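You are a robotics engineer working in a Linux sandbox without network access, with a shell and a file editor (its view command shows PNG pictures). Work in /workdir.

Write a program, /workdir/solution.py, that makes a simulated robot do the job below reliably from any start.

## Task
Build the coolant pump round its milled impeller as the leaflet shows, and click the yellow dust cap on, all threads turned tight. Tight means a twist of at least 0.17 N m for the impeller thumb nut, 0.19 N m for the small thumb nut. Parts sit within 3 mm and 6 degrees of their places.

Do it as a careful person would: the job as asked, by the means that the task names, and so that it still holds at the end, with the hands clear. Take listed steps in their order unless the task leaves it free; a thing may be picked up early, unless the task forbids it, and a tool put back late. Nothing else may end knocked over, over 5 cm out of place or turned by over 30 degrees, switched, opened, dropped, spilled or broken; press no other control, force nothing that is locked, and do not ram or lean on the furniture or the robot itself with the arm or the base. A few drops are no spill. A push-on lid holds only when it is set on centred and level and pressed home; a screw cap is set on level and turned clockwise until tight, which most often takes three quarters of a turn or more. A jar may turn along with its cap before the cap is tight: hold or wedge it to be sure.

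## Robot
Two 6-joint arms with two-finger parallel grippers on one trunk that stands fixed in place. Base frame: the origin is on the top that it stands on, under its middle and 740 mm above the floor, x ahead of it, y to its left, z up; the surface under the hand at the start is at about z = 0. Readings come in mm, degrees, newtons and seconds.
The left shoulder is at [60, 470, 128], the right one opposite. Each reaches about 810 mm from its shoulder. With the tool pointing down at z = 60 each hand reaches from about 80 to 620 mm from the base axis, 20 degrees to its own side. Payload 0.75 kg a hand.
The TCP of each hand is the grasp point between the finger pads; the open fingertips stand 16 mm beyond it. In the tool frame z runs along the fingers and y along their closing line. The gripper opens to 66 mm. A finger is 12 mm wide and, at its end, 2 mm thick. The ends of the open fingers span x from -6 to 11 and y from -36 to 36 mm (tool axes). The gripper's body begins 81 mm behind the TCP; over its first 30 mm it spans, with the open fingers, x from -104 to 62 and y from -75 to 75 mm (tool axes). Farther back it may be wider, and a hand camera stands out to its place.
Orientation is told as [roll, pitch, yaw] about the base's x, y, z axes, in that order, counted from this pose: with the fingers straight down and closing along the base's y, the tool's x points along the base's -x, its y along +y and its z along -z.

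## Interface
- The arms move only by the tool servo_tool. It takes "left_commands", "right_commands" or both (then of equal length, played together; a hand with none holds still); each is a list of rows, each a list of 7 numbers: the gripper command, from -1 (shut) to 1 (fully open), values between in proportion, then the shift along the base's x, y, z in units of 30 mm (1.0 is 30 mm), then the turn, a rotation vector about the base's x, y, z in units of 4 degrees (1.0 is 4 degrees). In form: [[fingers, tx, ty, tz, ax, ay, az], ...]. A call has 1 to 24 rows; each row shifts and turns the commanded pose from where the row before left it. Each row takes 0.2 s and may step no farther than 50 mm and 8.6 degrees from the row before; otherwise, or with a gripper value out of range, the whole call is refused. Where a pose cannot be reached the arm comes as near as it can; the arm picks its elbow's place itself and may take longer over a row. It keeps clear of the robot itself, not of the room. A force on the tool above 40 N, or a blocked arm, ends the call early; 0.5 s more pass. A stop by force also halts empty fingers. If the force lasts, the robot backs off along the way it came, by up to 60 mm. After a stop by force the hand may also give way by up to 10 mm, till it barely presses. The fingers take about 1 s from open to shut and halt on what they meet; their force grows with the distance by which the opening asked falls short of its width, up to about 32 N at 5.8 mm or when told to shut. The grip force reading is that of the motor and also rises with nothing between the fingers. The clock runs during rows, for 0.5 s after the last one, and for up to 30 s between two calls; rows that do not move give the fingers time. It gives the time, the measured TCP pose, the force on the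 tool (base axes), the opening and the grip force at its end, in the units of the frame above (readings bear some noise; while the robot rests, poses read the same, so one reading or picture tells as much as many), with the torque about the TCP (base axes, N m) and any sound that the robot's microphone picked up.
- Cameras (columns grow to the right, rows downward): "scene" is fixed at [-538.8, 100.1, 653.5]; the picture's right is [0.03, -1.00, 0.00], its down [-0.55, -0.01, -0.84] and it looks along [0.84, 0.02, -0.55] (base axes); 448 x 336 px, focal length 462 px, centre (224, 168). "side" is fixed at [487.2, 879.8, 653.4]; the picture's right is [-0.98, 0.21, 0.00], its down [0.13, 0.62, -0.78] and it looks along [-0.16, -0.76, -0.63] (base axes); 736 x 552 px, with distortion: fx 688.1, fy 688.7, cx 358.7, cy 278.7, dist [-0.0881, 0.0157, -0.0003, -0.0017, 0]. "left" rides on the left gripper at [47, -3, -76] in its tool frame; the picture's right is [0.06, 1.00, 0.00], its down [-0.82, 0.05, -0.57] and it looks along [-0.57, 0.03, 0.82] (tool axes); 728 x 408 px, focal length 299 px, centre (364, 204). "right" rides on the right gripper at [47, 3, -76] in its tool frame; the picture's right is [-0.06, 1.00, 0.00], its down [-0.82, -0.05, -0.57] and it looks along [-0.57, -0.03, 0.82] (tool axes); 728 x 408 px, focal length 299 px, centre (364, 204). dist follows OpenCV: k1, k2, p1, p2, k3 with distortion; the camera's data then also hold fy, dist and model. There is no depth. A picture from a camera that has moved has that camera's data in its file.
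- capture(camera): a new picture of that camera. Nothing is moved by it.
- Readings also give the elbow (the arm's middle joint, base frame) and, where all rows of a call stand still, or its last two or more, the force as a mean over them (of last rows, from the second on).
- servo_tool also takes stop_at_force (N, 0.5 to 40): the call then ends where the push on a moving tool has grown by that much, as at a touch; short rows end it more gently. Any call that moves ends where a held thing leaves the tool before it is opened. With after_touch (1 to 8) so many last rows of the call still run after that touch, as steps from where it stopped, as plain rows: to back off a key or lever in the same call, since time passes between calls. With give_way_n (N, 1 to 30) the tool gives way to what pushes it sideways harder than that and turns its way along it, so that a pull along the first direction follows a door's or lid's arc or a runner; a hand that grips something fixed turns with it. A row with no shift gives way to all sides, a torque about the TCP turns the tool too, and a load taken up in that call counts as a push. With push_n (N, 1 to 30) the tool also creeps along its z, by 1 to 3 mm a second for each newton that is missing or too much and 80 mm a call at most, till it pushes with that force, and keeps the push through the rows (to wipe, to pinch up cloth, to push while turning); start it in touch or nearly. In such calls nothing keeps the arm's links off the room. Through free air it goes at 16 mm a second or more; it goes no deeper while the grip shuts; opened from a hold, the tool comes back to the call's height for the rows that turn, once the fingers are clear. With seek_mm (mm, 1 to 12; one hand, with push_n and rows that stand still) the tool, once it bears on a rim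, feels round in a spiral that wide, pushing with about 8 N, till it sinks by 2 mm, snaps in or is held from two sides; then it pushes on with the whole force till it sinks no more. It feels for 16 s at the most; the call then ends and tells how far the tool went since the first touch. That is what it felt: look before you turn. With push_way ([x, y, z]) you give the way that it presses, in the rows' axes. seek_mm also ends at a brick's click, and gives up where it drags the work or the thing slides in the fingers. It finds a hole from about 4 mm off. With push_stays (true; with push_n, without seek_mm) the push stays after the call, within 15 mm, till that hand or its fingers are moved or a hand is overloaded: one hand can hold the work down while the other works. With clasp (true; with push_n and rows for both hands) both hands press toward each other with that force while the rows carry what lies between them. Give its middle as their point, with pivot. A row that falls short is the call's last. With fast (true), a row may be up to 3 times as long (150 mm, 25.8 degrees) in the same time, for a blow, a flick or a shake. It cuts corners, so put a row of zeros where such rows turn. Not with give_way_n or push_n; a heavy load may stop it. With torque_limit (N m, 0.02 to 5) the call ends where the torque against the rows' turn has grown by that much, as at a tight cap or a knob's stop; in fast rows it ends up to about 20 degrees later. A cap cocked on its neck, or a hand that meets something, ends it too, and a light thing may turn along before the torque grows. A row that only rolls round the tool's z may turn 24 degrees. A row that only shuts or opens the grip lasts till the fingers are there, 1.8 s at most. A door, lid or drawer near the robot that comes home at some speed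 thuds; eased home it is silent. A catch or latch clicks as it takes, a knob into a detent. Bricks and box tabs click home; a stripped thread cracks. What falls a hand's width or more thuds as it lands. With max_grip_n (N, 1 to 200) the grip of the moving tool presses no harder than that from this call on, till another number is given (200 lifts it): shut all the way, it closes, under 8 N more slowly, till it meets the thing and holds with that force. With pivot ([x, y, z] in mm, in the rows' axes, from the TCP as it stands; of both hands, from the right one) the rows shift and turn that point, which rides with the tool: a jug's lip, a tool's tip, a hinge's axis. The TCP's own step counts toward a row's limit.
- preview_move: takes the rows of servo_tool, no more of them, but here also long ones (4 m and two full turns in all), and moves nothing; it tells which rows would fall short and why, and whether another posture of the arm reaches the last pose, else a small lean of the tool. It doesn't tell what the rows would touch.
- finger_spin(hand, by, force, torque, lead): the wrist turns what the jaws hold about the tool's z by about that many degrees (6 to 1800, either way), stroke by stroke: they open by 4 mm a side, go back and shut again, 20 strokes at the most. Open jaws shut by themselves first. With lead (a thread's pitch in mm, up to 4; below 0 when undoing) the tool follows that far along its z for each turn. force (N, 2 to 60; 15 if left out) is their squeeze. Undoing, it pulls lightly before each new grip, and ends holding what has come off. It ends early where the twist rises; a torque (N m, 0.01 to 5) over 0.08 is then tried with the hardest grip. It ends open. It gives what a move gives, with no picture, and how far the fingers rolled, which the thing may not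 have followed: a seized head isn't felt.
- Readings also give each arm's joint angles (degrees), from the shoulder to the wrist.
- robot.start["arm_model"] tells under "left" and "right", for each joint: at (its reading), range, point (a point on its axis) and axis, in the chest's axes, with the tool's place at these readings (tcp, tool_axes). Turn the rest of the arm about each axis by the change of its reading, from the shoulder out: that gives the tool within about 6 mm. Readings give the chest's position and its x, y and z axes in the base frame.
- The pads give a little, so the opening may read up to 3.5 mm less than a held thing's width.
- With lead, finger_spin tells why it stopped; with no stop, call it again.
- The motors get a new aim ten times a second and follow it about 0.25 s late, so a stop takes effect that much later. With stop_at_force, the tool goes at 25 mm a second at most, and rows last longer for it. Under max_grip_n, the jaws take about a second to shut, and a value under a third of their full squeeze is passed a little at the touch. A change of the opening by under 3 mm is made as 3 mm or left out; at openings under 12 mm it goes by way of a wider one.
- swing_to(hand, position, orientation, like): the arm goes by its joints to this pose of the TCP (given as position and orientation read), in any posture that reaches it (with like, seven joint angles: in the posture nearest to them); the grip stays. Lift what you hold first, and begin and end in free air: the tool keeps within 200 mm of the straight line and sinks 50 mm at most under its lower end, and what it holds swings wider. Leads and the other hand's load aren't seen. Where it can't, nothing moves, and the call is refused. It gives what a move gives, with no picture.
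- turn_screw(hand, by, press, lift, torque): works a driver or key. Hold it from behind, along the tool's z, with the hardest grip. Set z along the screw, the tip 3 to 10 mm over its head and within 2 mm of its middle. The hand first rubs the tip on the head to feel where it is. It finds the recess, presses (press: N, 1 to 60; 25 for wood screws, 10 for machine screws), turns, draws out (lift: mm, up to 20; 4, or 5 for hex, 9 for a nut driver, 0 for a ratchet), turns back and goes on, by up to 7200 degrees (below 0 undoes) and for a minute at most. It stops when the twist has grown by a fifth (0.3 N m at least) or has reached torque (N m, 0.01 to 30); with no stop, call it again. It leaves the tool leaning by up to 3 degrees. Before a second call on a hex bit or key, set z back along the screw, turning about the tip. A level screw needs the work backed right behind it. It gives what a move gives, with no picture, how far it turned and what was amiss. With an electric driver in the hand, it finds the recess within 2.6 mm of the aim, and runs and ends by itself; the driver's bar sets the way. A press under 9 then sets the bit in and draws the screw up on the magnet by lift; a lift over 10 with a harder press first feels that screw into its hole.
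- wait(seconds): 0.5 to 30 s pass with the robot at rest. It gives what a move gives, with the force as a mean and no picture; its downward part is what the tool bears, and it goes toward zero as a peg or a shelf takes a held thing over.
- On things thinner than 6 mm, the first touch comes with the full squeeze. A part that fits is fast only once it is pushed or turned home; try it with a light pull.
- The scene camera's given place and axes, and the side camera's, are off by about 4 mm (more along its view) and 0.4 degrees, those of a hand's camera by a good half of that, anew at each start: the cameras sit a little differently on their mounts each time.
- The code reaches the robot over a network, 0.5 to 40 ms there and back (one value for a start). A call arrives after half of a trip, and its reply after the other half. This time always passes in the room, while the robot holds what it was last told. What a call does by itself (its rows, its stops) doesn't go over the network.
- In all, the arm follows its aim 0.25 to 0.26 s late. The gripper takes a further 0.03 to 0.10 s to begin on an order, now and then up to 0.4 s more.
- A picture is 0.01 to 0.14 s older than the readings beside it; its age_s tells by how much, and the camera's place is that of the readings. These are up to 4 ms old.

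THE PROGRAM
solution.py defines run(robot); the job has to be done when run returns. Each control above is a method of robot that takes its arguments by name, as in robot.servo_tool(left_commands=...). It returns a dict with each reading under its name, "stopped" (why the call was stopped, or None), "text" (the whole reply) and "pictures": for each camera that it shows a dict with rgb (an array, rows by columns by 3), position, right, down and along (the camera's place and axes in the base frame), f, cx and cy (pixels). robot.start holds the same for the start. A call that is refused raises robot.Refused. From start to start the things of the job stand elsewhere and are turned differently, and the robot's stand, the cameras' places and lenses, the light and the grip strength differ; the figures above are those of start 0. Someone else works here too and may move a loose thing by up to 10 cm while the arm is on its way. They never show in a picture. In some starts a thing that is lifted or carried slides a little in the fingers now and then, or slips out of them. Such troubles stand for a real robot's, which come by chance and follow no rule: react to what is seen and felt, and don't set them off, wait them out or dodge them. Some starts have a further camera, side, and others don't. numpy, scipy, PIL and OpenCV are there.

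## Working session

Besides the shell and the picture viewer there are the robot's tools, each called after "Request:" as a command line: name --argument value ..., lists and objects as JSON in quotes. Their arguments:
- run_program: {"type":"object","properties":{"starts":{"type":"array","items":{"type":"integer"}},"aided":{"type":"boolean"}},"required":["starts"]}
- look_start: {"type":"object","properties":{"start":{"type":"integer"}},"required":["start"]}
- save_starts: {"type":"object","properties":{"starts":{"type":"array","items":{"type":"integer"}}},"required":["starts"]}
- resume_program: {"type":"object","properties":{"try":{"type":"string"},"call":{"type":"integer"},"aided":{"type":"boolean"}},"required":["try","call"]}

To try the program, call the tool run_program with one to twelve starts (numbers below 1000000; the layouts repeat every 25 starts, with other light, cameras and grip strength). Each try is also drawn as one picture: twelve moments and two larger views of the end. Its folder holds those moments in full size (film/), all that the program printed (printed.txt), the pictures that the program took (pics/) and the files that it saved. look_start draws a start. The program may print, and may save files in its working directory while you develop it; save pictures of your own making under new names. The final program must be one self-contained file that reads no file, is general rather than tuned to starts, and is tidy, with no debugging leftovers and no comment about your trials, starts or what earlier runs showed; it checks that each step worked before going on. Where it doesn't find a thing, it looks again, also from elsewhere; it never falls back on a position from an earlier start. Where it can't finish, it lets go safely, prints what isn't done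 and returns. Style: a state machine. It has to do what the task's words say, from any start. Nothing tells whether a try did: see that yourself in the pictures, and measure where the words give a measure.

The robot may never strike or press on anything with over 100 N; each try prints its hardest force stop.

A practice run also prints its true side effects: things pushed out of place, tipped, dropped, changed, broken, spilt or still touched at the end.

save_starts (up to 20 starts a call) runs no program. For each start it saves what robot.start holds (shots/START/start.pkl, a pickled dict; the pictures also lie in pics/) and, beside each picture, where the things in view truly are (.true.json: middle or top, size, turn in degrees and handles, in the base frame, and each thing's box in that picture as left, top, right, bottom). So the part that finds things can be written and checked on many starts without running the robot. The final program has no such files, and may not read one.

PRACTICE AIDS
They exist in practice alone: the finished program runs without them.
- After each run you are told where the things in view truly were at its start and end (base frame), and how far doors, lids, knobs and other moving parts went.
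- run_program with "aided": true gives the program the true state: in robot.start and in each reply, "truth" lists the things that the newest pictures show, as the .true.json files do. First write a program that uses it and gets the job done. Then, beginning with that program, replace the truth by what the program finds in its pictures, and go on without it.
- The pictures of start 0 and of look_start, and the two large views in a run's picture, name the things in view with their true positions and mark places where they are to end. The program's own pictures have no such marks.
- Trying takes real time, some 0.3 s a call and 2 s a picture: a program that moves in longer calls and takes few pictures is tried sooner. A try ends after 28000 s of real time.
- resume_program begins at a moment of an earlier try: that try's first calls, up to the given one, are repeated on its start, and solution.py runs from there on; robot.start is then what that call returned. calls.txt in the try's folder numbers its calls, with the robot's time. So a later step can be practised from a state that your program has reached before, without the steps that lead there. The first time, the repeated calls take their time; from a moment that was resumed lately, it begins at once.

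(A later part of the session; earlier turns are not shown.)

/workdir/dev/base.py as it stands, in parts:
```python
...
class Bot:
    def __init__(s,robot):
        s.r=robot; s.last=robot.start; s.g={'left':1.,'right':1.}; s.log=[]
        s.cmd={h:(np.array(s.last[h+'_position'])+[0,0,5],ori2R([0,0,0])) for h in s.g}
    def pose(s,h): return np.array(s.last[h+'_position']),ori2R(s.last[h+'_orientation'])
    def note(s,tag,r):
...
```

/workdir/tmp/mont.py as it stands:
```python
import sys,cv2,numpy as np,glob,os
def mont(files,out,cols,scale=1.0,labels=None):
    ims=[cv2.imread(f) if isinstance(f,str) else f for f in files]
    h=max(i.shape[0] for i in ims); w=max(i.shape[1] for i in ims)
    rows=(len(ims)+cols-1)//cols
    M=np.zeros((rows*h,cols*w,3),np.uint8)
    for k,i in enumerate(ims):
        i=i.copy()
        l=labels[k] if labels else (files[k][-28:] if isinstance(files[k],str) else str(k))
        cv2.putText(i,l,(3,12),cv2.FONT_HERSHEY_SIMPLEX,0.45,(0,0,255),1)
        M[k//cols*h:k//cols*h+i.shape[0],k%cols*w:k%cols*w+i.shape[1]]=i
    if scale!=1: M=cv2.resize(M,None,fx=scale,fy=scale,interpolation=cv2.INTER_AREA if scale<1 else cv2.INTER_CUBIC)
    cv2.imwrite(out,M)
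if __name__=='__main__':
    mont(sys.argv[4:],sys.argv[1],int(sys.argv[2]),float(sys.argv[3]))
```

View /workdir/tmp/a.png

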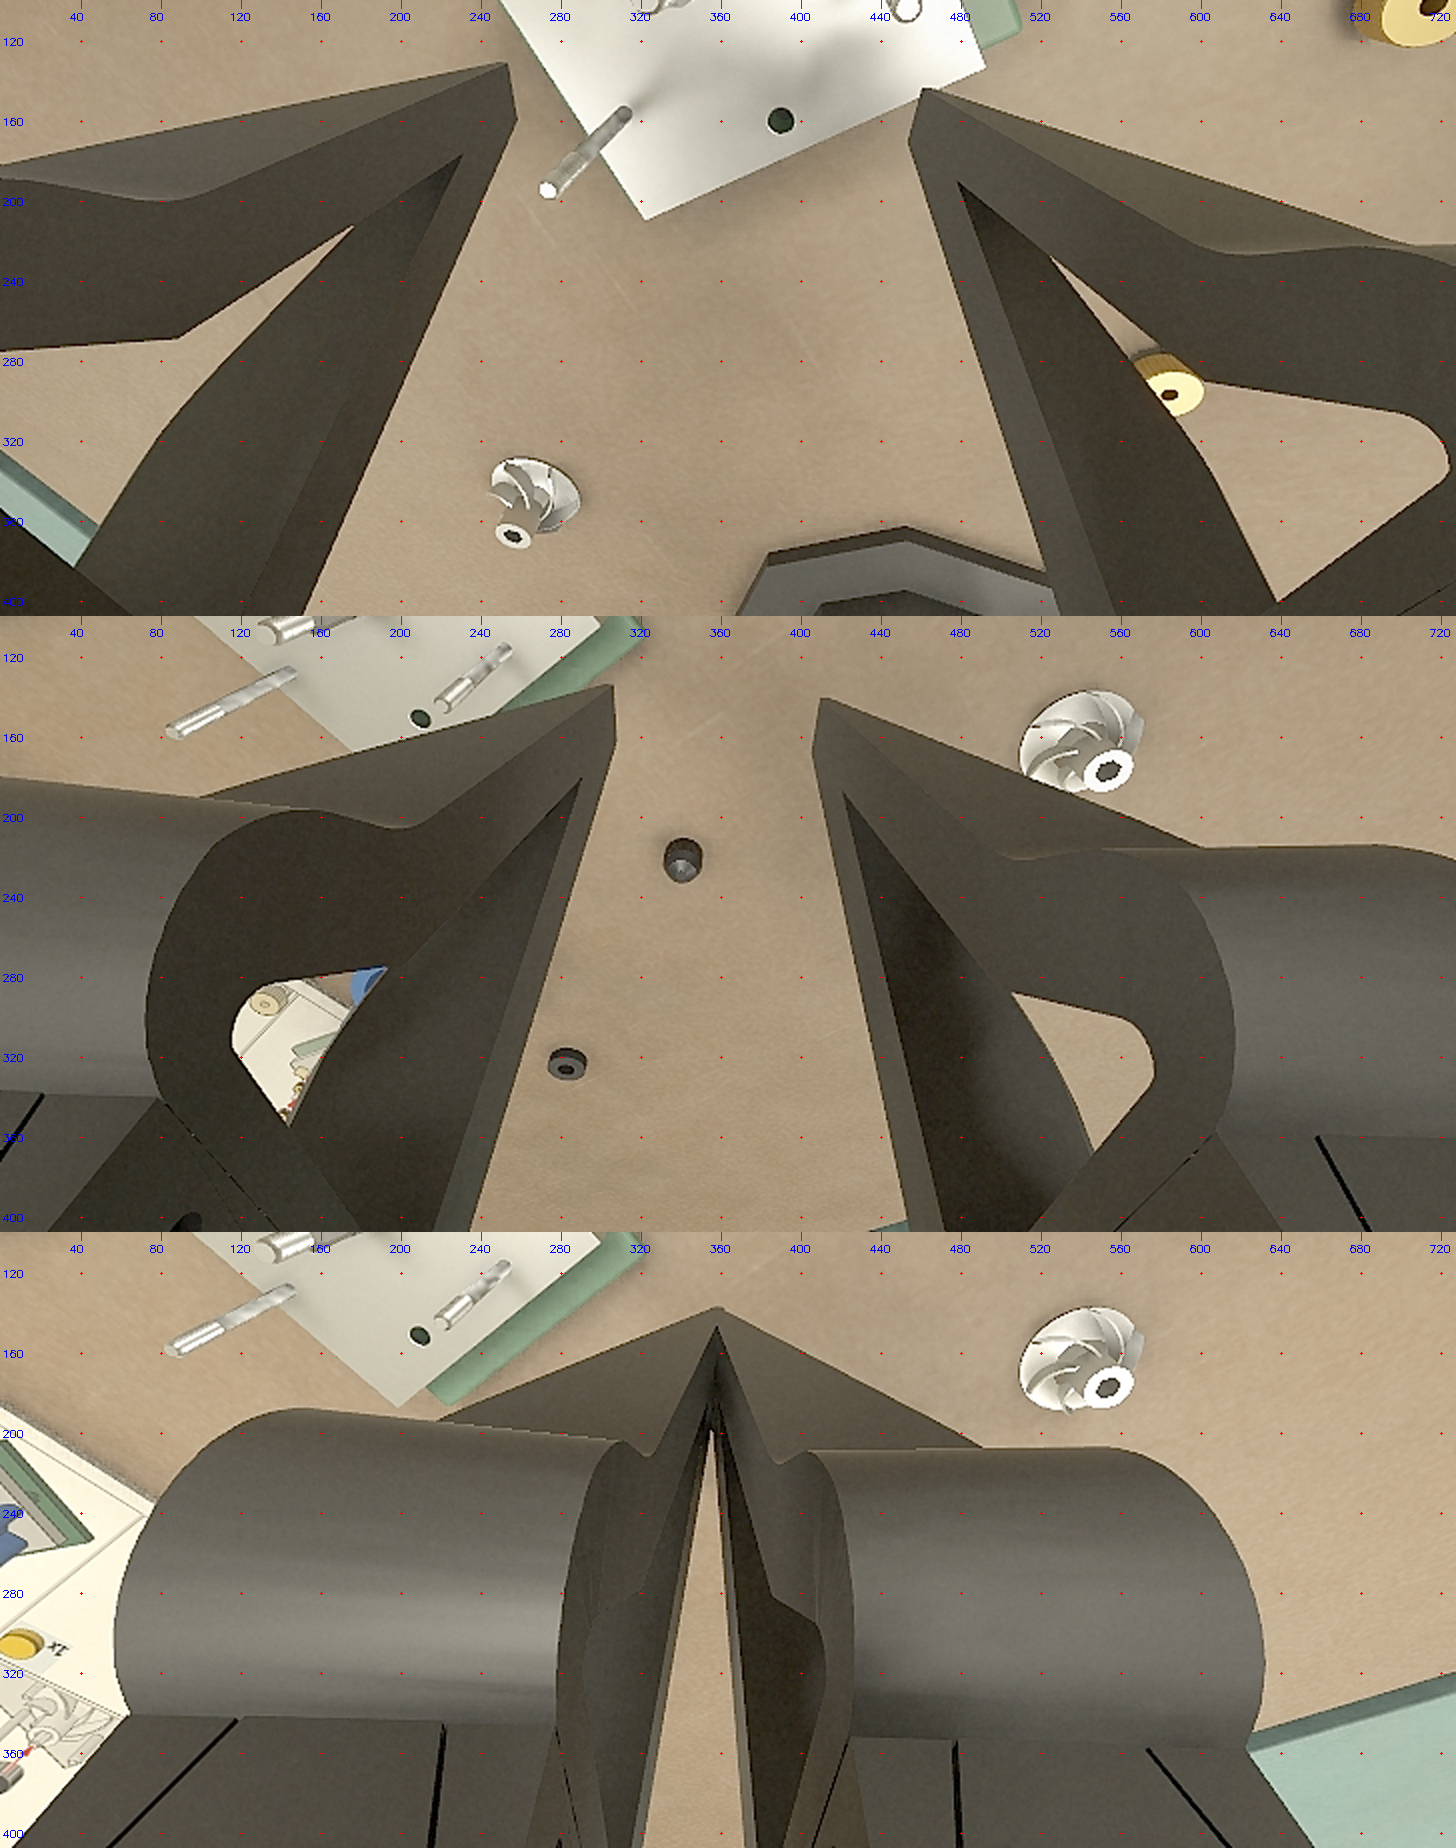

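View /workdir/tmp/b.png

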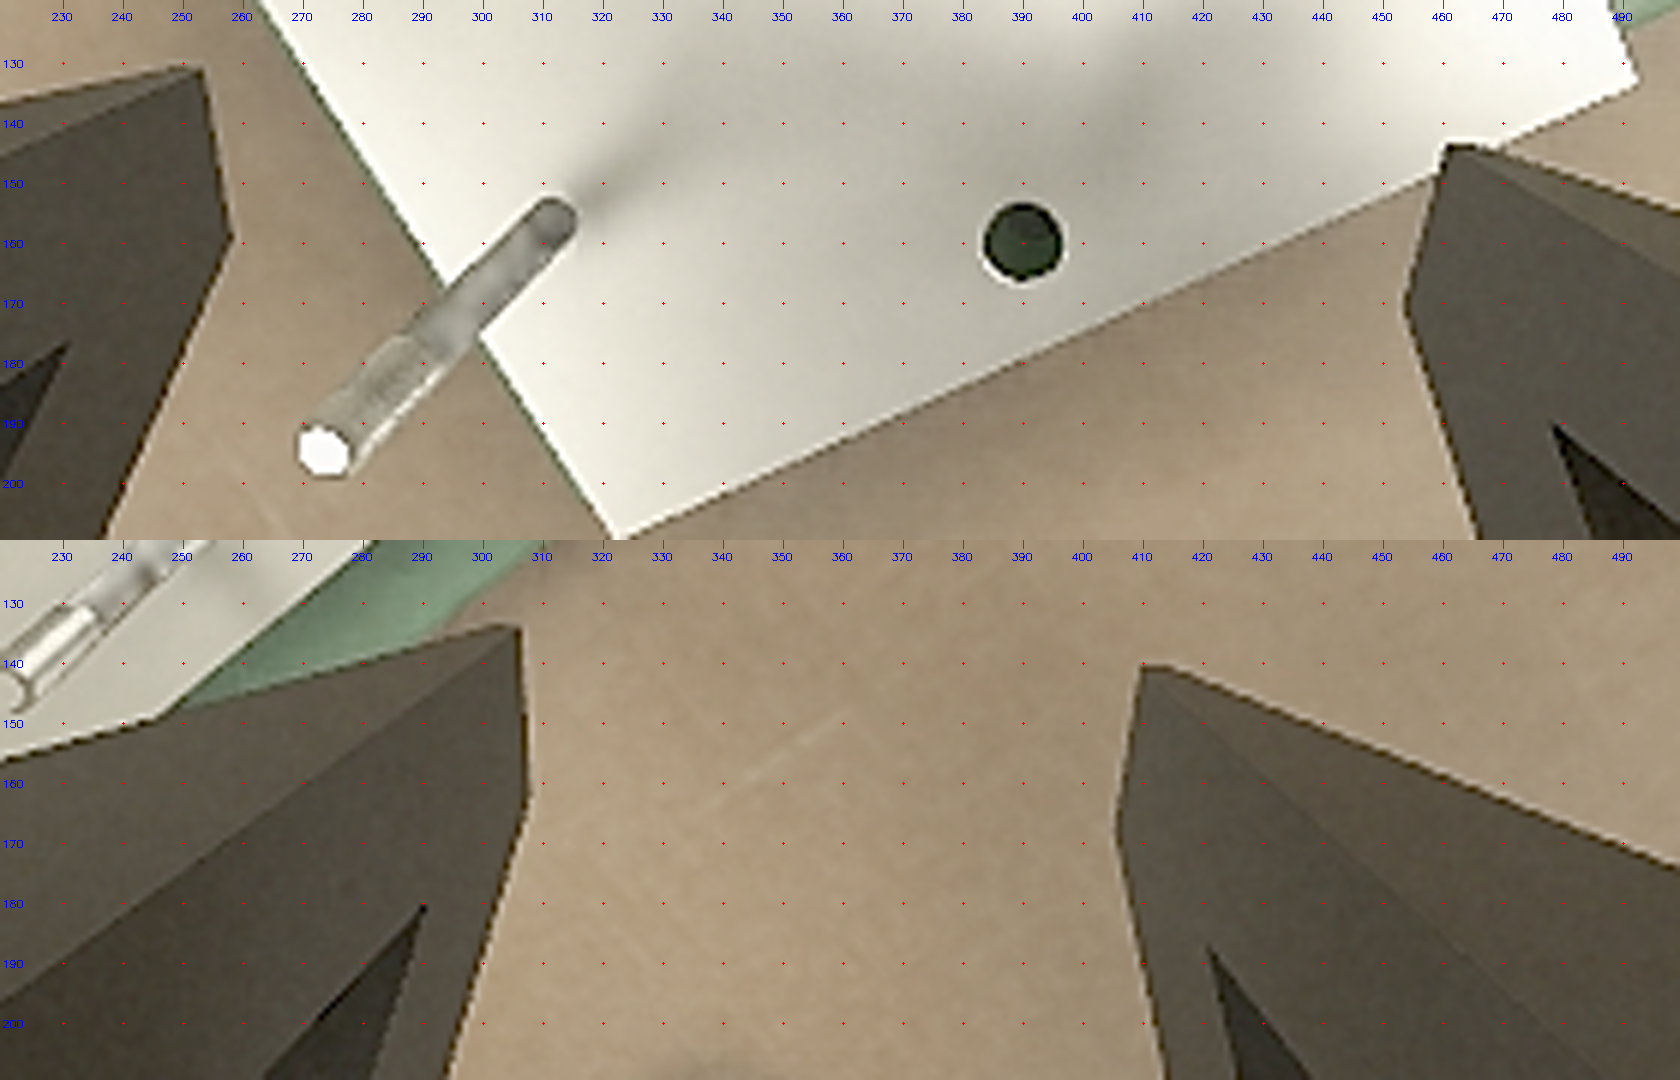

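```bash
cd /workdir; mkdir -p src; cat > src/a_geom.py <<'E'
"""Builds the coolant pump with two soft arms, guided by the hand cameras.

Lengths are in mm, angles in degrees, poses are 4 x 4 matrices.
"""
import itertools

import cv2
import numpy as np
from scipy.spatial.transform import Rotation

# ------------------------------------------------------------------ geometry

DOWN = np.diag([-1.0, 1.0, -1.0])      # tool axes at roll = pitch = yaw = 0
UP = np.array([0.0, 0.0, 1.0])
norm = np.linalg.norm


def rot(vector):
    return cv2.Rodrigues(np.radians(np.asarray(vector, float)))[0]


def rot_z(angle):
    return rot([0, 0, angle])


def rotvec(matrix):
    return Rotation.from_matrix(matrix).as_rotvec(degrees=True)


def pose(position=(0, 0, 0), axes=None):
    result = np.eye(4)
    result[:3, 3] = position
    if axes is not None:
        result[:3, :3] = axes
    return result


def inverse(T):
    return pose(-T[:3, :3].T @ T[:3, 3], T[:3, :3].T)


def carry(T, points):
    return np.asarray(points, float) @ T[:3, :3].T + T[:3, 3]


def nudge(T, step):
    """T moved by a shift and a turn that are given in its own axes."""
    return T @ pose(step[:3], rot(step[3:6]))


def step_between(A, B):
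    D = inverse(A) @ B
    return np.r_[D[:3, 3], rotvec(D[:3, :3])]


def shifted(T, shift):
    return pose(T[:3, 3] + np.asarray(shift, float), T[:3, :3])


def polar(radius, angle, z=0.0):
    a = np.radians(angle)
    return np.array([radius * np.cos(a), radius * np.sin(a), z])


def bearing(vector):
    return float(np.degrees(np.arctan2(vector[1], vector[0])))


def wrap(angle, period=360.0):
    return (angle + period / 2) % period - period / 2


def tilt_of(T):
    return float(np.degrees(np.arccos(np.clip(T[2, 2], -1, 1))))


def righting(axis):
    """The least turn that makes an axis point straight up."""
    normal = np.cross(axis, UP)
    return rot(normal / max(norm(normal), 1e-9) * np.degrees(np.arctan2(norm(normal), axis[2])))


E
cat > src/b_shape.py <<'E'
# -------------------------------------------------------------------- shapes

class Shape:
    """The edges that a part shows, and the solids that hide them. z is up, z = 0 its foot."""

    def __init__(self):
        self.points = np.zeros((0, 3))
        self.tangents = np.zeros((0, 3))
        self.weights = np.zeros(0)
        self.walls = np.zeros((0, 6))       # x, y, z, radius, side, weight of a round wall's outline
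        self.cylinders = []                 # x, y, outer radius, bore radius, foot, top
        self.boxes = []                     # x, y, turn, half length, half width, foot, top

    def _edge(self, points, tangents, weight):
        self.points = np.vstack([self.points, points])
        self.tangents = np.vstack([self.tangents, tangents])
        self.weights = np.r_[self.weights, np.full(len(points), weight)]

    def line(self, a, b, count, weight=1.0):
        a, b = np.array(a, float), np.array(b, float)
        along = (np.arange(count)[:, None] + 0.5) / count
        self._edge(a + (b - a) * along, np.tile((b - a) / norm(b - a), (count, 1)), weight)

    def outline(self, corners, count, weight=1.0):
        for a, b in zip(corners, corners[1:] + corners[:1]):
            self.line(a, b, count, weight)

    def circle(self, centre, radius, z, count, weight=1.0, arc=(0, 360)):
        a = np.radians(arc[0] + (arc[1] - arc[0]) * (np.arange(count) + 0.5) / count)
        ring = np.c_[np.cos(a), np.sin(a), 0 * a]
        self._edge([centre[0], centre[1], z] + radius * ring, np.cross(UP, ring), weight)

    def wall(self, centre, radius, foot, top, count, weight=1.0, bore=0.0):
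        heights = foot + (top - foot) * (np.arange(count) + 0.5) / max(count, 1)
        rows = [[centre[0], centre[1], z, radius, side, weight] for z in heights for side in (-1, 1)]
        self.walls = np.vstack([self.walls, *rows])
        self.cylinders.append((centre[0], centre[1], radius, bore, foot, top))

    def box(self, centre, turn, half_length, half_width, foot, top):
        self.boxes.append((centre[0], centre[1], turn, half_length, half_width, foot, top))

    def joined(self, other, turn=0.0, lift=0.0, at=(0, 0), weight=1.0):
        """This shape with another one standing on it."""
        T = pose([at[0], at[1], lift], rot_z(turn))
        both = Shape()
        both.points = np.vstack([self.points, carry(T, other.points)])
        both.tangents = np.vstack([self.tangents, other.tangents @ T[:3, :3].T])
        both.weights = np.r_[self.weights, other.weights * weight]
        walls = np.c_[carry(T, other.walls[:, :3]), other.walls[:, 3:] * [1, 1, weight]]
        both.walls = np.vstack([self.walls, walls])
        both.cylinders = self.cylinders + [(*carry(T, [x, y, 0])[:2], r, bore, z0 + lift, z1 + lift)
                                           for x, y, r, bore, z0, z1 in other.cylinders]
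        both.boxes = self.boxes + [(*carry(T, [x, y, 0])[:2], a + turn, hx, hy, z0 + lift, z1 + lift)
                                   for x, y, a, hx, hy, z0, z1 in other.boxes]
        return both

    def edges(self, eye):
        """Points, tangents and weights of all edges, with the outlines as seen from eye."""
        centre, radius, side = self.walls[:, :3], self.walls[:, 3], self.walls[:, 4]
        offset = eye[:2] - centre[:, :2]
        distance = np.maximum(norm(offset, axis=1), 1e-6)
        a = np.arctan2(offset[:, 1], offset[:, 0]) + side * np.arccos(np.minimum(radius / distance, 1))
        rim = centre + radius[:, None] * np.c_[np.cos(a), np.sin(a), 0 * a]
        return (np.vstack([self.points, rim]), np.vstack([self.tangents, np.tile(UP, (len(rim), 1))]),
                np.r_[self.weights, self.walls[:, 5] * (distance > 1.5 * radius)])

    def hides(self, points, eye, margin=-0.25):
        """Which points lie behind a solid, grown by margin, as seen from eye."""
        ray = eye - points
        ray[np.abs(ray) < 1e-9] = 1e-9
        hidden = np.zeros(len(points), bool)

        def span(start, slope, low, high):
            a, b = (low - margin - start) / slope, (high + margin - start) / slope
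            return np.maximum(np.minimum(a, b), 0), np.minimum(np.maximum(a, b), 1)

        flat = ray[:, :2]
        for x, y, radius, bore, foot, top in self.cylinders:
            t0, t1 = span(points[:, 2], ray[:, 2], foot, top)
            start = points[:, :2] - (x, y)
            nearest = np.clip(-(start * flat).sum(1) / (flat * flat).sum(1), t0, t1)
            r0, r1, least = (norm(start + flat * t[:, None], axis=1) for t in (t0, t1, nearest))
            hidden |= (t1 > t0) & (least < radius + margin) & (np.maximum(r0, r1) > bore - margin)
        for x, y, turn, half_length, half_width, foot, top in self.boxes:
            axes = rot_z(turn)
            start, slope = (points - (x, y, 0)) @ axes, ray @ axes + 1e-12
            spans = [span(start[:, i], slope[:, i], low, high) for i, (low, high) in
                     enumerate([(-half_length, half_length), (-half_width, half_width), (foot, top)])]
            hidden |= np.min([s[1] for s in spans], 0) > np.max([s[0] for s in spans], 0)
        return hidden


E
cat > src/d_vision.py <<'E'
# -------------------------------------------------------------------- vision

class Picture:
    """One camera picture, with the means to fit shapes to it. Poses here are in the camera's frame."""

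    BINS = 8

    def __init__(self, data):
        self.rgb = np.ascontiguousarray(data["rgb"][:, :, :3], np.uint8)
        self.height, self.width = self.rgb.shape[:2]
        self.focal = np.array([data["f"], data.get("fy", data["f"])])
        self.centre = np.array([data["cx"], data["cy"]]) - 0.5
        if data.get("dist") is not None:
            K = np.diag([*self.focal, 1.0])
            K[:2, 2] = self.centre
            self.rgb = cv2.undistort(self.rgb, K, np.array(data["dist"], float))
        axes = np.array([data["right"], data["down"], data["along"]], float).T
        self.told = pose(data["position"], Rotation.from_matrix(axes).as_matrix())
        self.camera = self.told
        self.free = np.ones((self.height, self.width), np.uint8)
        lab = cv2.cvtColor(self.rgb.astype(np.float32) / 255, cv2.COLOR_RGB2Lab)
        self.lab = lab
        self.tone = np.dstack([cv2.GaussianBlur(lab[:, :, 0], (0, 0), 0.5),
                               1.5 * cv2.GaussianBlur(lab[:, :, 1:], (0, 0), 0.8)])
        self._edge_maps = None

    def project(self, points):
        return points[..., :2] / np.maximum(points[..., 2:], 1.0) * self.focal + self.centre

    def ray(self, pixel):
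        return np.r_[(np.asarray(pixel, float) - self.centre) / self.focal, 1.0]

    def on_plane(self, pixel, z):
        """Where the ray of a pixel meets the level plane at height z."""
        ray = self.camera[:3, :3] @ self.ray(pixel)
        return self.camera[:3, 3] + ray * (z - self.camera[2, 3]) / min(ray[2], -1e-3)

    def shows(self, pixels, border=2):
        u, v = np.round(pixels).astype(int).T
        inside = (u >= border) & (v >= border) & (u < self.width - border) & (v < self.height - border)
        return inside & (self.free[np.clip(v, 0, self.height - 1), np.clip(u, 0, self.width - 1)] > 0)

    @staticmethod
    def sample(image, pixels):
        pixels = np.asarray(pixels, np.float32)
        return cv2.remap(image, pixels[..., 0], pixels[..., 1], cv2.INTER_LINEAR, borderMode=cv2.BORDER_REPLICATE)

    def visible_edges(self, shape, T, screens=(), clip=True):
        """Edge points of a shape that nothing hides: their numbers, places, pixels, normals and weights."""
        eye = inverse(T)[:3, 3]
        points, tangents, weights = shape.edges(eye)
        seen = carry(T, points)
        pixels = self.project(seen)
        keep = (weights > 0) & (seen[:, 2] > 15) & ~shape.hides(points, eye)
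        if clip:
            keep &= self.shows(pixels)
        for other, U in screens:
            back = inverse(U)
            keep &= ~other.hides(carry(back, seen), back[:3, 3], margin=1.0)
        along = self.project(seen + 0.1 * tangents @ T[:3, :3].T) - pixels
        along /= np.maximum(norm(along, axis=1, keepdims=True), 1e-9)
        normals = np.c_[-along[:, 1], along[:, 0]]
        return np.flatnonzero(keep), points[keep], pixels[keep], normals[keep], weights[keep]

    def find_edges(self, pixels, normals, reach):
        """Along each normal, the offset, strength and brightness step of the likeliest edge."""
        steps = np.arange(-np.ceil(reach) - 1, np.ceil(reach) + 1.01, 0.5)
        line = pixels[:, None] + normals[:, None] * steps[None, :, None]
        side = np.c_[normals[:, 1], -normals[:, 0]][:, None]
        profile = sum(self.sample(self.tone, line + k * side) for k in (-0.8, 0, 0.8)) / 3
        change = profile[:, 2:] - profile[:, :-2]
        slope = norm(change, axis=2)
        before, middle, after = slope[:, :-2], slope[:, 1:-1], slope[:, 2:]
        worth = middle * ((middle >= before) & (middle >= after)) * np.exp(-0.5 * (steps[2:-2] / reach) ** 2)
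        rows, best = np.arange(len(pixels)), worth.argmax(1)
        before, middle, after = before[rows, best], middle[rows, best], after[rows, best]
        offset = steps[2:-2][best] + 0.25 * np.clip((after - before) / np.maximum(2 * middle - before - after, 1e-6), -1, 1)
        strength = np.where(worth[rows, best] > 0, middle, 0)
        return offset, strength, change[rows, best + 1, 0] / np.maximum(middle, 1e-6)

    def fit(self, shape, T, spread, reaches=(4, 2.5, 1.5, 1.5), screens=(), prior=None):
        """Moves a shape from T till its edges lie on the picture's.

        spread is how far it may lie from prior: three shifts and three turns in its own axes.
        """
        prior = T if prior is None else prior
        stiffness = np.diag(1 / np.r_[spread, 0.25] ** 2)
        glow, result = 0.0, Fit(T, 0.0, 0, stiffness[:6, :6])
        for reach in reaches:
            _, points, pixels, normals, weights = self.visible_edges(shape, T, screens)
            if len(points) < 8:
                return Fit(T, 0.0, 0, stiffness[:6, :6])
            offset, strength, brighter = self.find_edges(pixels, normals, reach)
            found = pixels + normals * offset[:, None]
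            trust = weights * strength ** 2 / (strength ** 2 + 3.0 ** 2)
            for scale in (reach / 2, reach / 3, reach / 4):
                seen = carry(T, points)
                now = self.project(seen)
                miss = ((found - now) * normals).sum(1) + glow * brighter
                pull = np.c_[normals * self.focal, -((now - self.centre) * normals).sum(1)] / seen[:, 2:] @ T[:3, :3]
                J = np.c_[pull, np.cross(points, pull) * np.pi / 180, -brighter]
                w = trust / (1 + (miss / scale) ** 2) ** 2 / 0.5 ** 2
                H = J.T @ (J * w[:, None]) + stiffness
                step = np.linalg.solve(H, J.T @ (w * miss) - stiffness @ np.r_[step_between(prior, T), glow])
                T, glow = nudge(T, step), glow + step[6]
            hit = trust * np.exp(-0.5 * (miss / 0.7) ** 2)
            result = Fit(T, hit.sum() / weights.sum(), weights.sum(), np.linalg.inv(np.linalg.inv(H)[:6, :6]))
        return result

    def edge_maps(self):
        """For each direction, how much of an edge runs that way at or near each pixel."""
        if self._edge_maps is None:
            gx, gy = (cv2.Sobel(self.tone, cv2.CV_32F, *d, scale=1 / 8) for d in ((1, 0), (0, 1)))
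            xx, xy, yy = (gx * gx).sum(2), (gx * gy).sum(2), (gy * gy).sum(2)
            maps = []
            for a in np.arange(self.BINS) * np.pi / self.BINS:
                c, s = np.float32(np.cos(a)), np.float32(np.sin(a))
                across = np.maximum(c * c * xx + 2 * c * s * xy + s * s * yy, 0)
                clean = np.maximum(across - 3 * (xx + yy - across), 0)
                maps.append(cv2.GaussianBlur(clean / (clean + 3.0 ** 2), (0, 0), 1.0))
            maps = np.array(maps)
            self._edge_maps = np.where(self.free > 0, maps, np.float32(0.15))
        return self._edge_maps

    def slide(self, shape, T, reach, screens=()):
        """Slides a shape in its own x-y plane, by up to reach pixels, to where most edges agree."""
        _, points, pixels, normals, weights = self.visible_edges(shape, T, screens, clip=False)
        if len(points) < 8:
            return 0.0, T
        maps = self.edge_maps()
        bins = np.round(np.arctan2(normals[:, 1], normals[:, 0]) / np.pi * self.BINS).astype(int) % self.BINS
        reach = int(reach)
        total = np.full((2 * reach + 1, 2 * reach + 1), 0.15 * weights.sum(), np.float32)
        for (u, v), k, weight in zip(np.round(pixels).astype(int) - reach, bins, weights):
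            u0, v0, u1, v1 = max(u, 0), max(v, 0), min(u + 2 * reach + 1, self.width), min(v + 2 * reach + 1, self.height)
            if u1 > u0 and v1 > v0:
                total[v0 - v:v1 - v, u0 - u:u1 - u] += weight * (maps[k, v0:v1, u0:u1] - 0.15)
        dv, du = np.unravel_index(total.argmax(), total.shape)
        inside = self.shows(pixels, 0)
        middle = carry(T, points[inside].mean(0) if inside.any() else points.mean(0))
        ray = self.ray(self.project(middle) + (du - reach, dv - reach))
        facing = ray @ T[:3, 2]
        if facing * (middle @ T[:3, 2]) <= 1e-3:
            return 0.0, T
        return float(total.max() / weights.sum()), shifted(T, ray * (middle @ T[:3, 2]) / facing - middle)

    def search(self, shape, T, spread, reach, turns=(0,), screens=(), tries=3):
        """The best fit of a shape that lies up to reach pixels from T, turned by one of turns."""
        starts = sorted((self.slide(shape, T @ pose(axes=rot_z(turn)), reach, screens) for turn in turns),
                        key=lambda start: -start[0])
        return max((self.fit(shape, U, spread, screens=screens) for _, U in starts[:tries]), key=lambda f: f.worth)


class Fit:
    """A fitted pose, the share and the number of edge points that bear it out, and its sureness."""

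    def __init__(self, T, share, count, information):
        self.T, self.share, self.count, self.information = T, share, count, information
        self.worth = share * count / (count + 15)


E
cat > dev/lib.py <<'E'
import sys,glob,pickle,json,time
sys.path.insert(0,'/workdir/tmp')
for _f in sorted(glob.glob('/workdir/src/*.py')): exec(compile(open(_f).read(),_f,'exec'))
np.set_printoptions(suppress=True,precision=2,linewidth=190)
from mont import mont
def overlay(pic,items,s=2,box=None,gam=1.):
    im=cv2.resize(pic.rgb[:,:,::-1],None,fx=s,fy=s,interpolation=cv2.INTER_CUBIC)
    if gam!=1: im=cv2.convertScaleAbs((im/255.)**gam*255)
    for it in items:
        sh,T=it[:2]; scr=it[2] if len(it)>2 else ()
        _,P,uv,n,w=pic.visible_edges(sh,T,scr)
        if not len(uv): continue
        off,st,br=pic.find_edges(uv,n,1.5)
        for p,o,t in zip(uv,off,st):
            cv2.circle(im,tuple(int(x) for x in np.round(((p+.5)*s-.5)*16)),int(16*max(1,s/3)),(0,255,0) if abs(o)<.8 and t>3 else (0,0,255),-1,cv2.LINE_AA,4)
    if box: im=im[int(box[1]*s):int(box[3]*s),int(box[0]*s):int(box[2]*s)]
    return im
def read_pose(r,h): return pose(r[h+'_position'],Rotation.from_euler('xyz',r[h+'_orientation'],degrees=True).as_matrix()@DOWN)
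def shape_fit(make,par,free,views,rounds=6,reach=(3,2,1.5,1.5,1.5,1.5),spread=(30,30,30,8,8,8),sig=2.,verbose=True):
    """views: list of [pic,T,extra]; joint GN over shape params and poses"""
    par=dict(par); p0=dict(par)
    for it in range(rounds):
        A=np.eye(len(free))/sig**2; bb=np.array([(p0[k]-par[k])/sig**2 for k in free]); sc=[]
        for v in views:
            pic=v[0]; ex=v[2:] ; sh=make(par,*ex)
            f=pic.fit(sh,v[1],spread,reaches=(reach[min(it,len(reach)-1)],)); v[1]=T=f.T; sc.append(f.share)
            idx,P,uv,n,w=pic.visible_edges(sh,T); r=reach[min(it,len(reach)-1)]
            if len(idx)<8: continue
            off,st,br=pic.find_edges(uv,n,r); eye=inverse(T)[:3,3]
            Js=[]
            for k in free:
                P2=make({**par,k:par[k]+.01},*ex).edges(eye)[0][idx]; Js.append(((pic.project(carry(T,P2))-uv)*n).sum(1)/.01)
            Jp=[((pic.project(carry(nudge(T,np.eye(6)[i]*.01),P))-uv)*n).sum(1)/.01 for i in range(6)]+[-br]
            Js=np.array(Js).T; Jp=np.array(Jp).T
            W=w*st**2/(st**2+9)/(1+(off/(r/2.5))**2)**2/.25
            Hp=Jp.T@(Jp*W[:,None])+np.diag(1/np.r_[spread,.25]**2); C=Js.T@(Jp*W[:,None]); Hi=np.linalg.inv(Hp)
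            A+=Js.T@(Js*W[:,None])-C@Hi@C.T; bb+=Js.T@(W*off)-C@Hi@(Jp.T@(W*off))
        d=np.linalg.solve(A,bb)
        for k,x in zip(free,d): par[k]+=x
    if verbose:
        sd=np.sqrt(np.diag(np.linalg.inv(A)))
        print('share',np.round(sc,2)); print(', '.join(f'{k}={par[k]:.2f}±{s:.2f}' for k,s in zip(free,sd)))
    return par
E
cat > tmp/fing.py <<'E'
exec(open('dev/lib.py').read())
st=pickle.load(open('shots/0/start.pkl','rb'))
M={}
for h in ('left','right'):
    Ms=[]
    for i in range(25):
        s=pickle.load(open(f'shots/{i}/start.pkl','rb')); Ms.append(inverse(read_pose(s,h))@Picture(s['pictures'][h]).told)
    M[h]=np.mean(Ms,0); print(h,np.round(M[h],4).tolist(),np.std([step_between(Ms[0],m) for m in Ms],0))
pic=Picture(st['pictures']['left']); C=M['left']
def tri(obs):
    A=[];b=[]
    for (u,v),w,s in obs:
        d=C[:3,:3]@pic.ray((u,v)); d/=norm(d); o=C[:3,3].copy()
        o[1]=s*o[1]-w/2; d[1]*=s
        Pm=np.eye(3)-np.outer(d,d); A.append(Pm); b.append(Pm@o)
    A=np.vstack(A);b=np.concatenate(b); x=np.linalg.lstsq(A,b,rcond=None)[0]; return x,np.abs(A@x-b).max()
print('a',tri([((253.2,131),66.1,-1),((460.3,143.4),66.1,1),((306,134),33.1,-1),((409.5,140.3),33.1,1)]))
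print('b',tri([((258.6,159),66.1,-1),((453.4,171),66.1,1),((308,162),33.1,-1),((405.4,167.5),33.1,1)]))
print('notch',tri([((231,176),66.1,-1),((478,190),66.1,1),((290.5,180),33.1,-1),((421,187),33.1,1)]))
print('dip',tri([((84,200),66.1,-1),((615,227),66.1,1),((200,206),33.1,-1),((507,222),33.1,1)]))
print('knee',tri([((149,187),0,-1),((552,207),0,1),((688,213),33.1,1)]))
print('kneeside',tri([((57,300),0,-1),((632,315),0,1)]),tri([((73,300),33.1,-1),((617,315),33.1,1),((278,310),0,-1),((427,315),0,1)]))
E
python3 tmp/fing.py
```

```text
left [[0.0599, -0.8168, -0.5738, 47.1006], [0.9982, 0.0489, 0.0346, -2.9978], [-0.0002, -0.5749, 0.8182, -74.5211], [0.0, 0.0, 0.0, 1.0]] [0.52 0.31 0.26 0.05 0.06 0.06]
right [[-0.0597, -0.8168, -0.5738, 46.8453], [0.9982, -0.0489, -0.0342, 2.8817], [-0.0001, -0.5748, 0.8183, -76.9451], [0.0, 0.0, 0.0, 1.0]] [0.26 0.29 0.17 0.06 0.06 0.06]
a (array([ 8.96,  0.4 , 17.08]), np.float64(2.52984012495528))
b (array([-1.42,  0.49, 17.68]), np.float64(2.440267390383919))
notch (array([ 2.21,  2.49, -0.55]), np.float64(2.42899065362486))
dip (array([ 19.96,   6.73, -38.66]), np.float64(2.059038335941114))
knee (array([ 24.71,  27.14, -41.16]), np.float64(1.9205613636725687))
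kneeside (array([-36.86,  93.79, -14.26]), np.float64(0.9832013300101892)) (array([ 25.12,   6.43, -58.98]), np.float64(2.51376019723563))
```

```bash
cd /workdir; ls; ls src dev tmp runs; cat src/a_geom.py src/b_shape.py
```

```text
dev
pics
runs
shots
solution.py
src
start0
tmp
dev:
base.py
lib.py

runs:
003_start0
004_start0
005_start0
006_start0
006_start14
006_start4

src:
a_geom.py
b_shape.py
d_vision.py

tmp:
a.png
b.png
ba.py
fing.py
mont.py
z.py
"""Builds the coolant pump with two soft arms, guided by the hand cameras.

Lengths are in mm, angles in degrees, poses are 4 x 4 matrices.
"""
import itertools

import cv2
import numpy as np
from scipy.spatial.transform import Rotation

# ------------------------------------------------------------------ geometry

DOWN = np.diag([-1.0, 1.0, -1.0])      # tool axes at roll = pitch = yaw = 0
UP = np.array([0.0, 0.0, 1.0])
norm = np.linalg.norm


def rot(vector):
    return cv2.Rodrigues(np.radians(np.asarray(vector, float)))[0]


def rot_z(angle):
    return rot([0, 0, angle])


def rotvec(matrix):
    return Rotation.from_matrix(matrix).as_rotvec(degrees=True)


def pose(position=(0, 0, 0), axes=None):
    result = np.eye(4)
    result[:3, 3] = position
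    if axes is not None:
        result[:3, :3] = axes
    return result


def inverse(T):
    return pose(-T[:3, :3].T @ T[:3, 3], T[:3, :3].T)


def carry(T, points):
    return np.asarray(points, float) @ T[:3, :3].T + T[:3, 3]


def nudge(T, step):
    """T moved by a shift and a turn that are given in its own axes."""
    return T @ pose(step[:3], rot(step[3:6]))


def step_between(A, B):
    D = inverse(A) @ B
    return np.r_[D[:3, 3], rotvec(D[:3, :3])]


def shifted(T, shift):
    return pose(T[:3, 3] + np.asarray(shift, float), T[:3, :3])


def polar(radius, angle, z=0.0):
    a = np.radians(angle)
    return np.array([radius * np.cos(a), radius * np.sin(a), z])


def bearing(vector):
    return float(np.degrees(np.arctan2(vector[1], vector[0])))


def wrap(angle, period=360.0):
    return (angle + period / 2) % period - period / 2


def tilt_of(T):
    return float(np.degrees(np.arccos(np.clip(T[2, 2], -1, 1))))


def righting(axis):
    """The least turn that makes an axis point straight up."""
    normal = np.cross(axis, UP)
    return rot(normal / max(norm(normal), 1e-9) * np.degrees(np.arctan2(norm(normal), axis[2])))


# -------------------------------------------------------------------- shapes

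class Shape:
    """The edges that a part shows, and the solids that hide them. z is up, z = 0 its foot."""

    def __init__(self):
        self.points = np.zeros((0, 3))
        self.tangents = np.zeros((0, 3))
        self.weights = np.zeros(0)
        self.walls = np.zeros((0, 6))       # x, y, z, radius, side, weight of a round wall's outline
        self.cylinders = []                 # x, y, outer radius, bore radius, foot, top
        self.boxes = []                     # x, y, turn, half length, half width, foot, top

    def _edge(self, points, tangents, weight):
        self.points = np.vstack([self.points, points])
        self.tangents = np.vstack([self.tangents, tangents])
        self.weights = np.r_[self.weights, np.full(len(points), weight)]

    def line(self, a, b, count, weight=1.0):
        a, b = np.array(a, float), np.array(b, float)
        along = (np.arange(count)[:, None] + 0.5) / count
        self._edge(a + (b - a) * along, np.tile((b - a) / norm(b - a), (count, 1)), weight)

    def outline(self, corners, count, weight=1.0):
        for a, b in zip(corners, corners[1:] + corners[:1]):
            self.line(a, b, count, weight)

    def circle(self, centre, radius, z, count, weight=1.0, arc=(0, 360)):
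        a = np.radians(arc[0] + (arc[1] - arc[0]) * (np.arange(count) + 0.5) / count)
        ring = np.c_[np.cos(a), np.sin(a), 0 * a]
        self._edge([centre[0], centre[1], z] + radius * ring, np.cross(UP, ring), weight)

    def wall(self, centre, radius, foot, top, count, weight=1.0, bore=0.0):
        heights = foot + (top - foot) * (np.arange(count) + 0.5) / max(count, 1)
        rows = [[centre[0], centre[1], z, radius, side, weight] for z in heights for side in (-1, 1)]
        self.walls = np.vstack([self.walls, *rows])
        self.cylinders.append((centre[0], centre[1], radius, bore, foot, top))

    def box(self, centre, turn, half_length, half_width, foot, top):
        self.boxes.append((centre[0], centre[1], turn, half_length, half_width, foot, top))

    def joined(self, other, turn=0.0, lift=0.0, at=(0, 0), weight=1.0):
        """This shape with another one standing on it."""
        T = pose([at[0], at[1], lift], rot_z(turn))
        both = Shape()
        both.points = np.vstack([self.points, carry(T, other.points)])
        both.tangents = np.vstack([self.tangents, other.tangents @ T[:3, :3].T])
        both.weights = np.r_[self.weights, other.weights * weight]
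        walls = np.c_[carry(T, other.walls[:, :3]), other.walls[:, 3:] * [1, 1, weight]]
        both.walls = np.vstack([self.walls, walls])
        both.cylinders = self.cylinders + [(*carry(T, [x, y, 0])[:2], r, bore, z0 + lift, z1 + lift)
                                           for x, y, r, bore, z0, z1 in other.cylinders]
        both.boxes = self.boxes + [(*carry(T, [x, y, 0])[:2], a + turn, hx, hy, z0 + lift, z1 + lift)
                                   for x, y, a, hx, hy, z0, z1 in other.boxes]
        return both

    def edges(self, eye):
        """Points, tangents and weights of all edges, with the outlines as seen from eye."""
        centre, radius, side = self.walls[:, :3], self.walls[:, 3], self.walls[:, 4]
        offset = eye[:2] - centre[:, :2]
        distance = np.maximum(norm(offset, axis=1), 1e-6)
        a = np.arctan2(offset[:, 1], offset[:, 0]) + side * np.arccos(np.minimum(radius / distance, 1))
        rim = centre + radius[:, None] * np.c_[np.cos(a), np.sin(a), 0 * a]
        return (np.vstack([self.points, rim]), np.vstack([self.tangents, np.tile(UP, (len(rim), 1))]),
                np.r_[self.weights, self.walls[:, 5] * (distance > 1.5 * radius)])

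    def hides(self, points, eye, margin=-0.25):
        """Which points lie behind a solid, grown by margin, as seen from eye."""
        ray = eye - points
        ray[np.abs(ray) < 1e-9] = 1e-9
        hidden = np.zeros(len(points), bool)

        def span(start, slope, low, high):
            a, b = (low - margin - start) / slope, (high + margin - start) / slope
            return np.maximum(np.minimum(a, b), 0), np.minimum(np.maximum(a, b), 1)

        flat = ray[:, :2]
        for x, y, radius, bore, foot, top in self.cylinders:
            t0, t1 = span(points[:, 2], ray[:, 2], foot, top)
            start = points[:, :2] - (x, y)
            nearest = np.clip(-(start * flat).sum(1) / (flat * flat).sum(1), t0, t1)
            r0, r1, least = (norm(start + flat * t[:, None], axis=1) for t in (t0, t1, nearest))
            hidden |= (t1 > t0) & (least < radius + margin) & (np.maximum(r0, r1) > bore - margin)
        for x, y, turn, half_length, half_width, foot, top in self.boxes:
            axes = rot_z(turn)
            start, slope = (points - (x, y, 0)) @ axes, ray @ axes + 1e-12
            spans = [span(start[:, i], slope[:, i], low, high) for i, (low, high) in
                     enumerate([(-half_length, half_length), (-half_width, half_width), (foot, top)])]
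            hidden |= np.min([s[1] for s in spans], 0) > np.max([s[0] for s in spans], 0)
        return hidden
```

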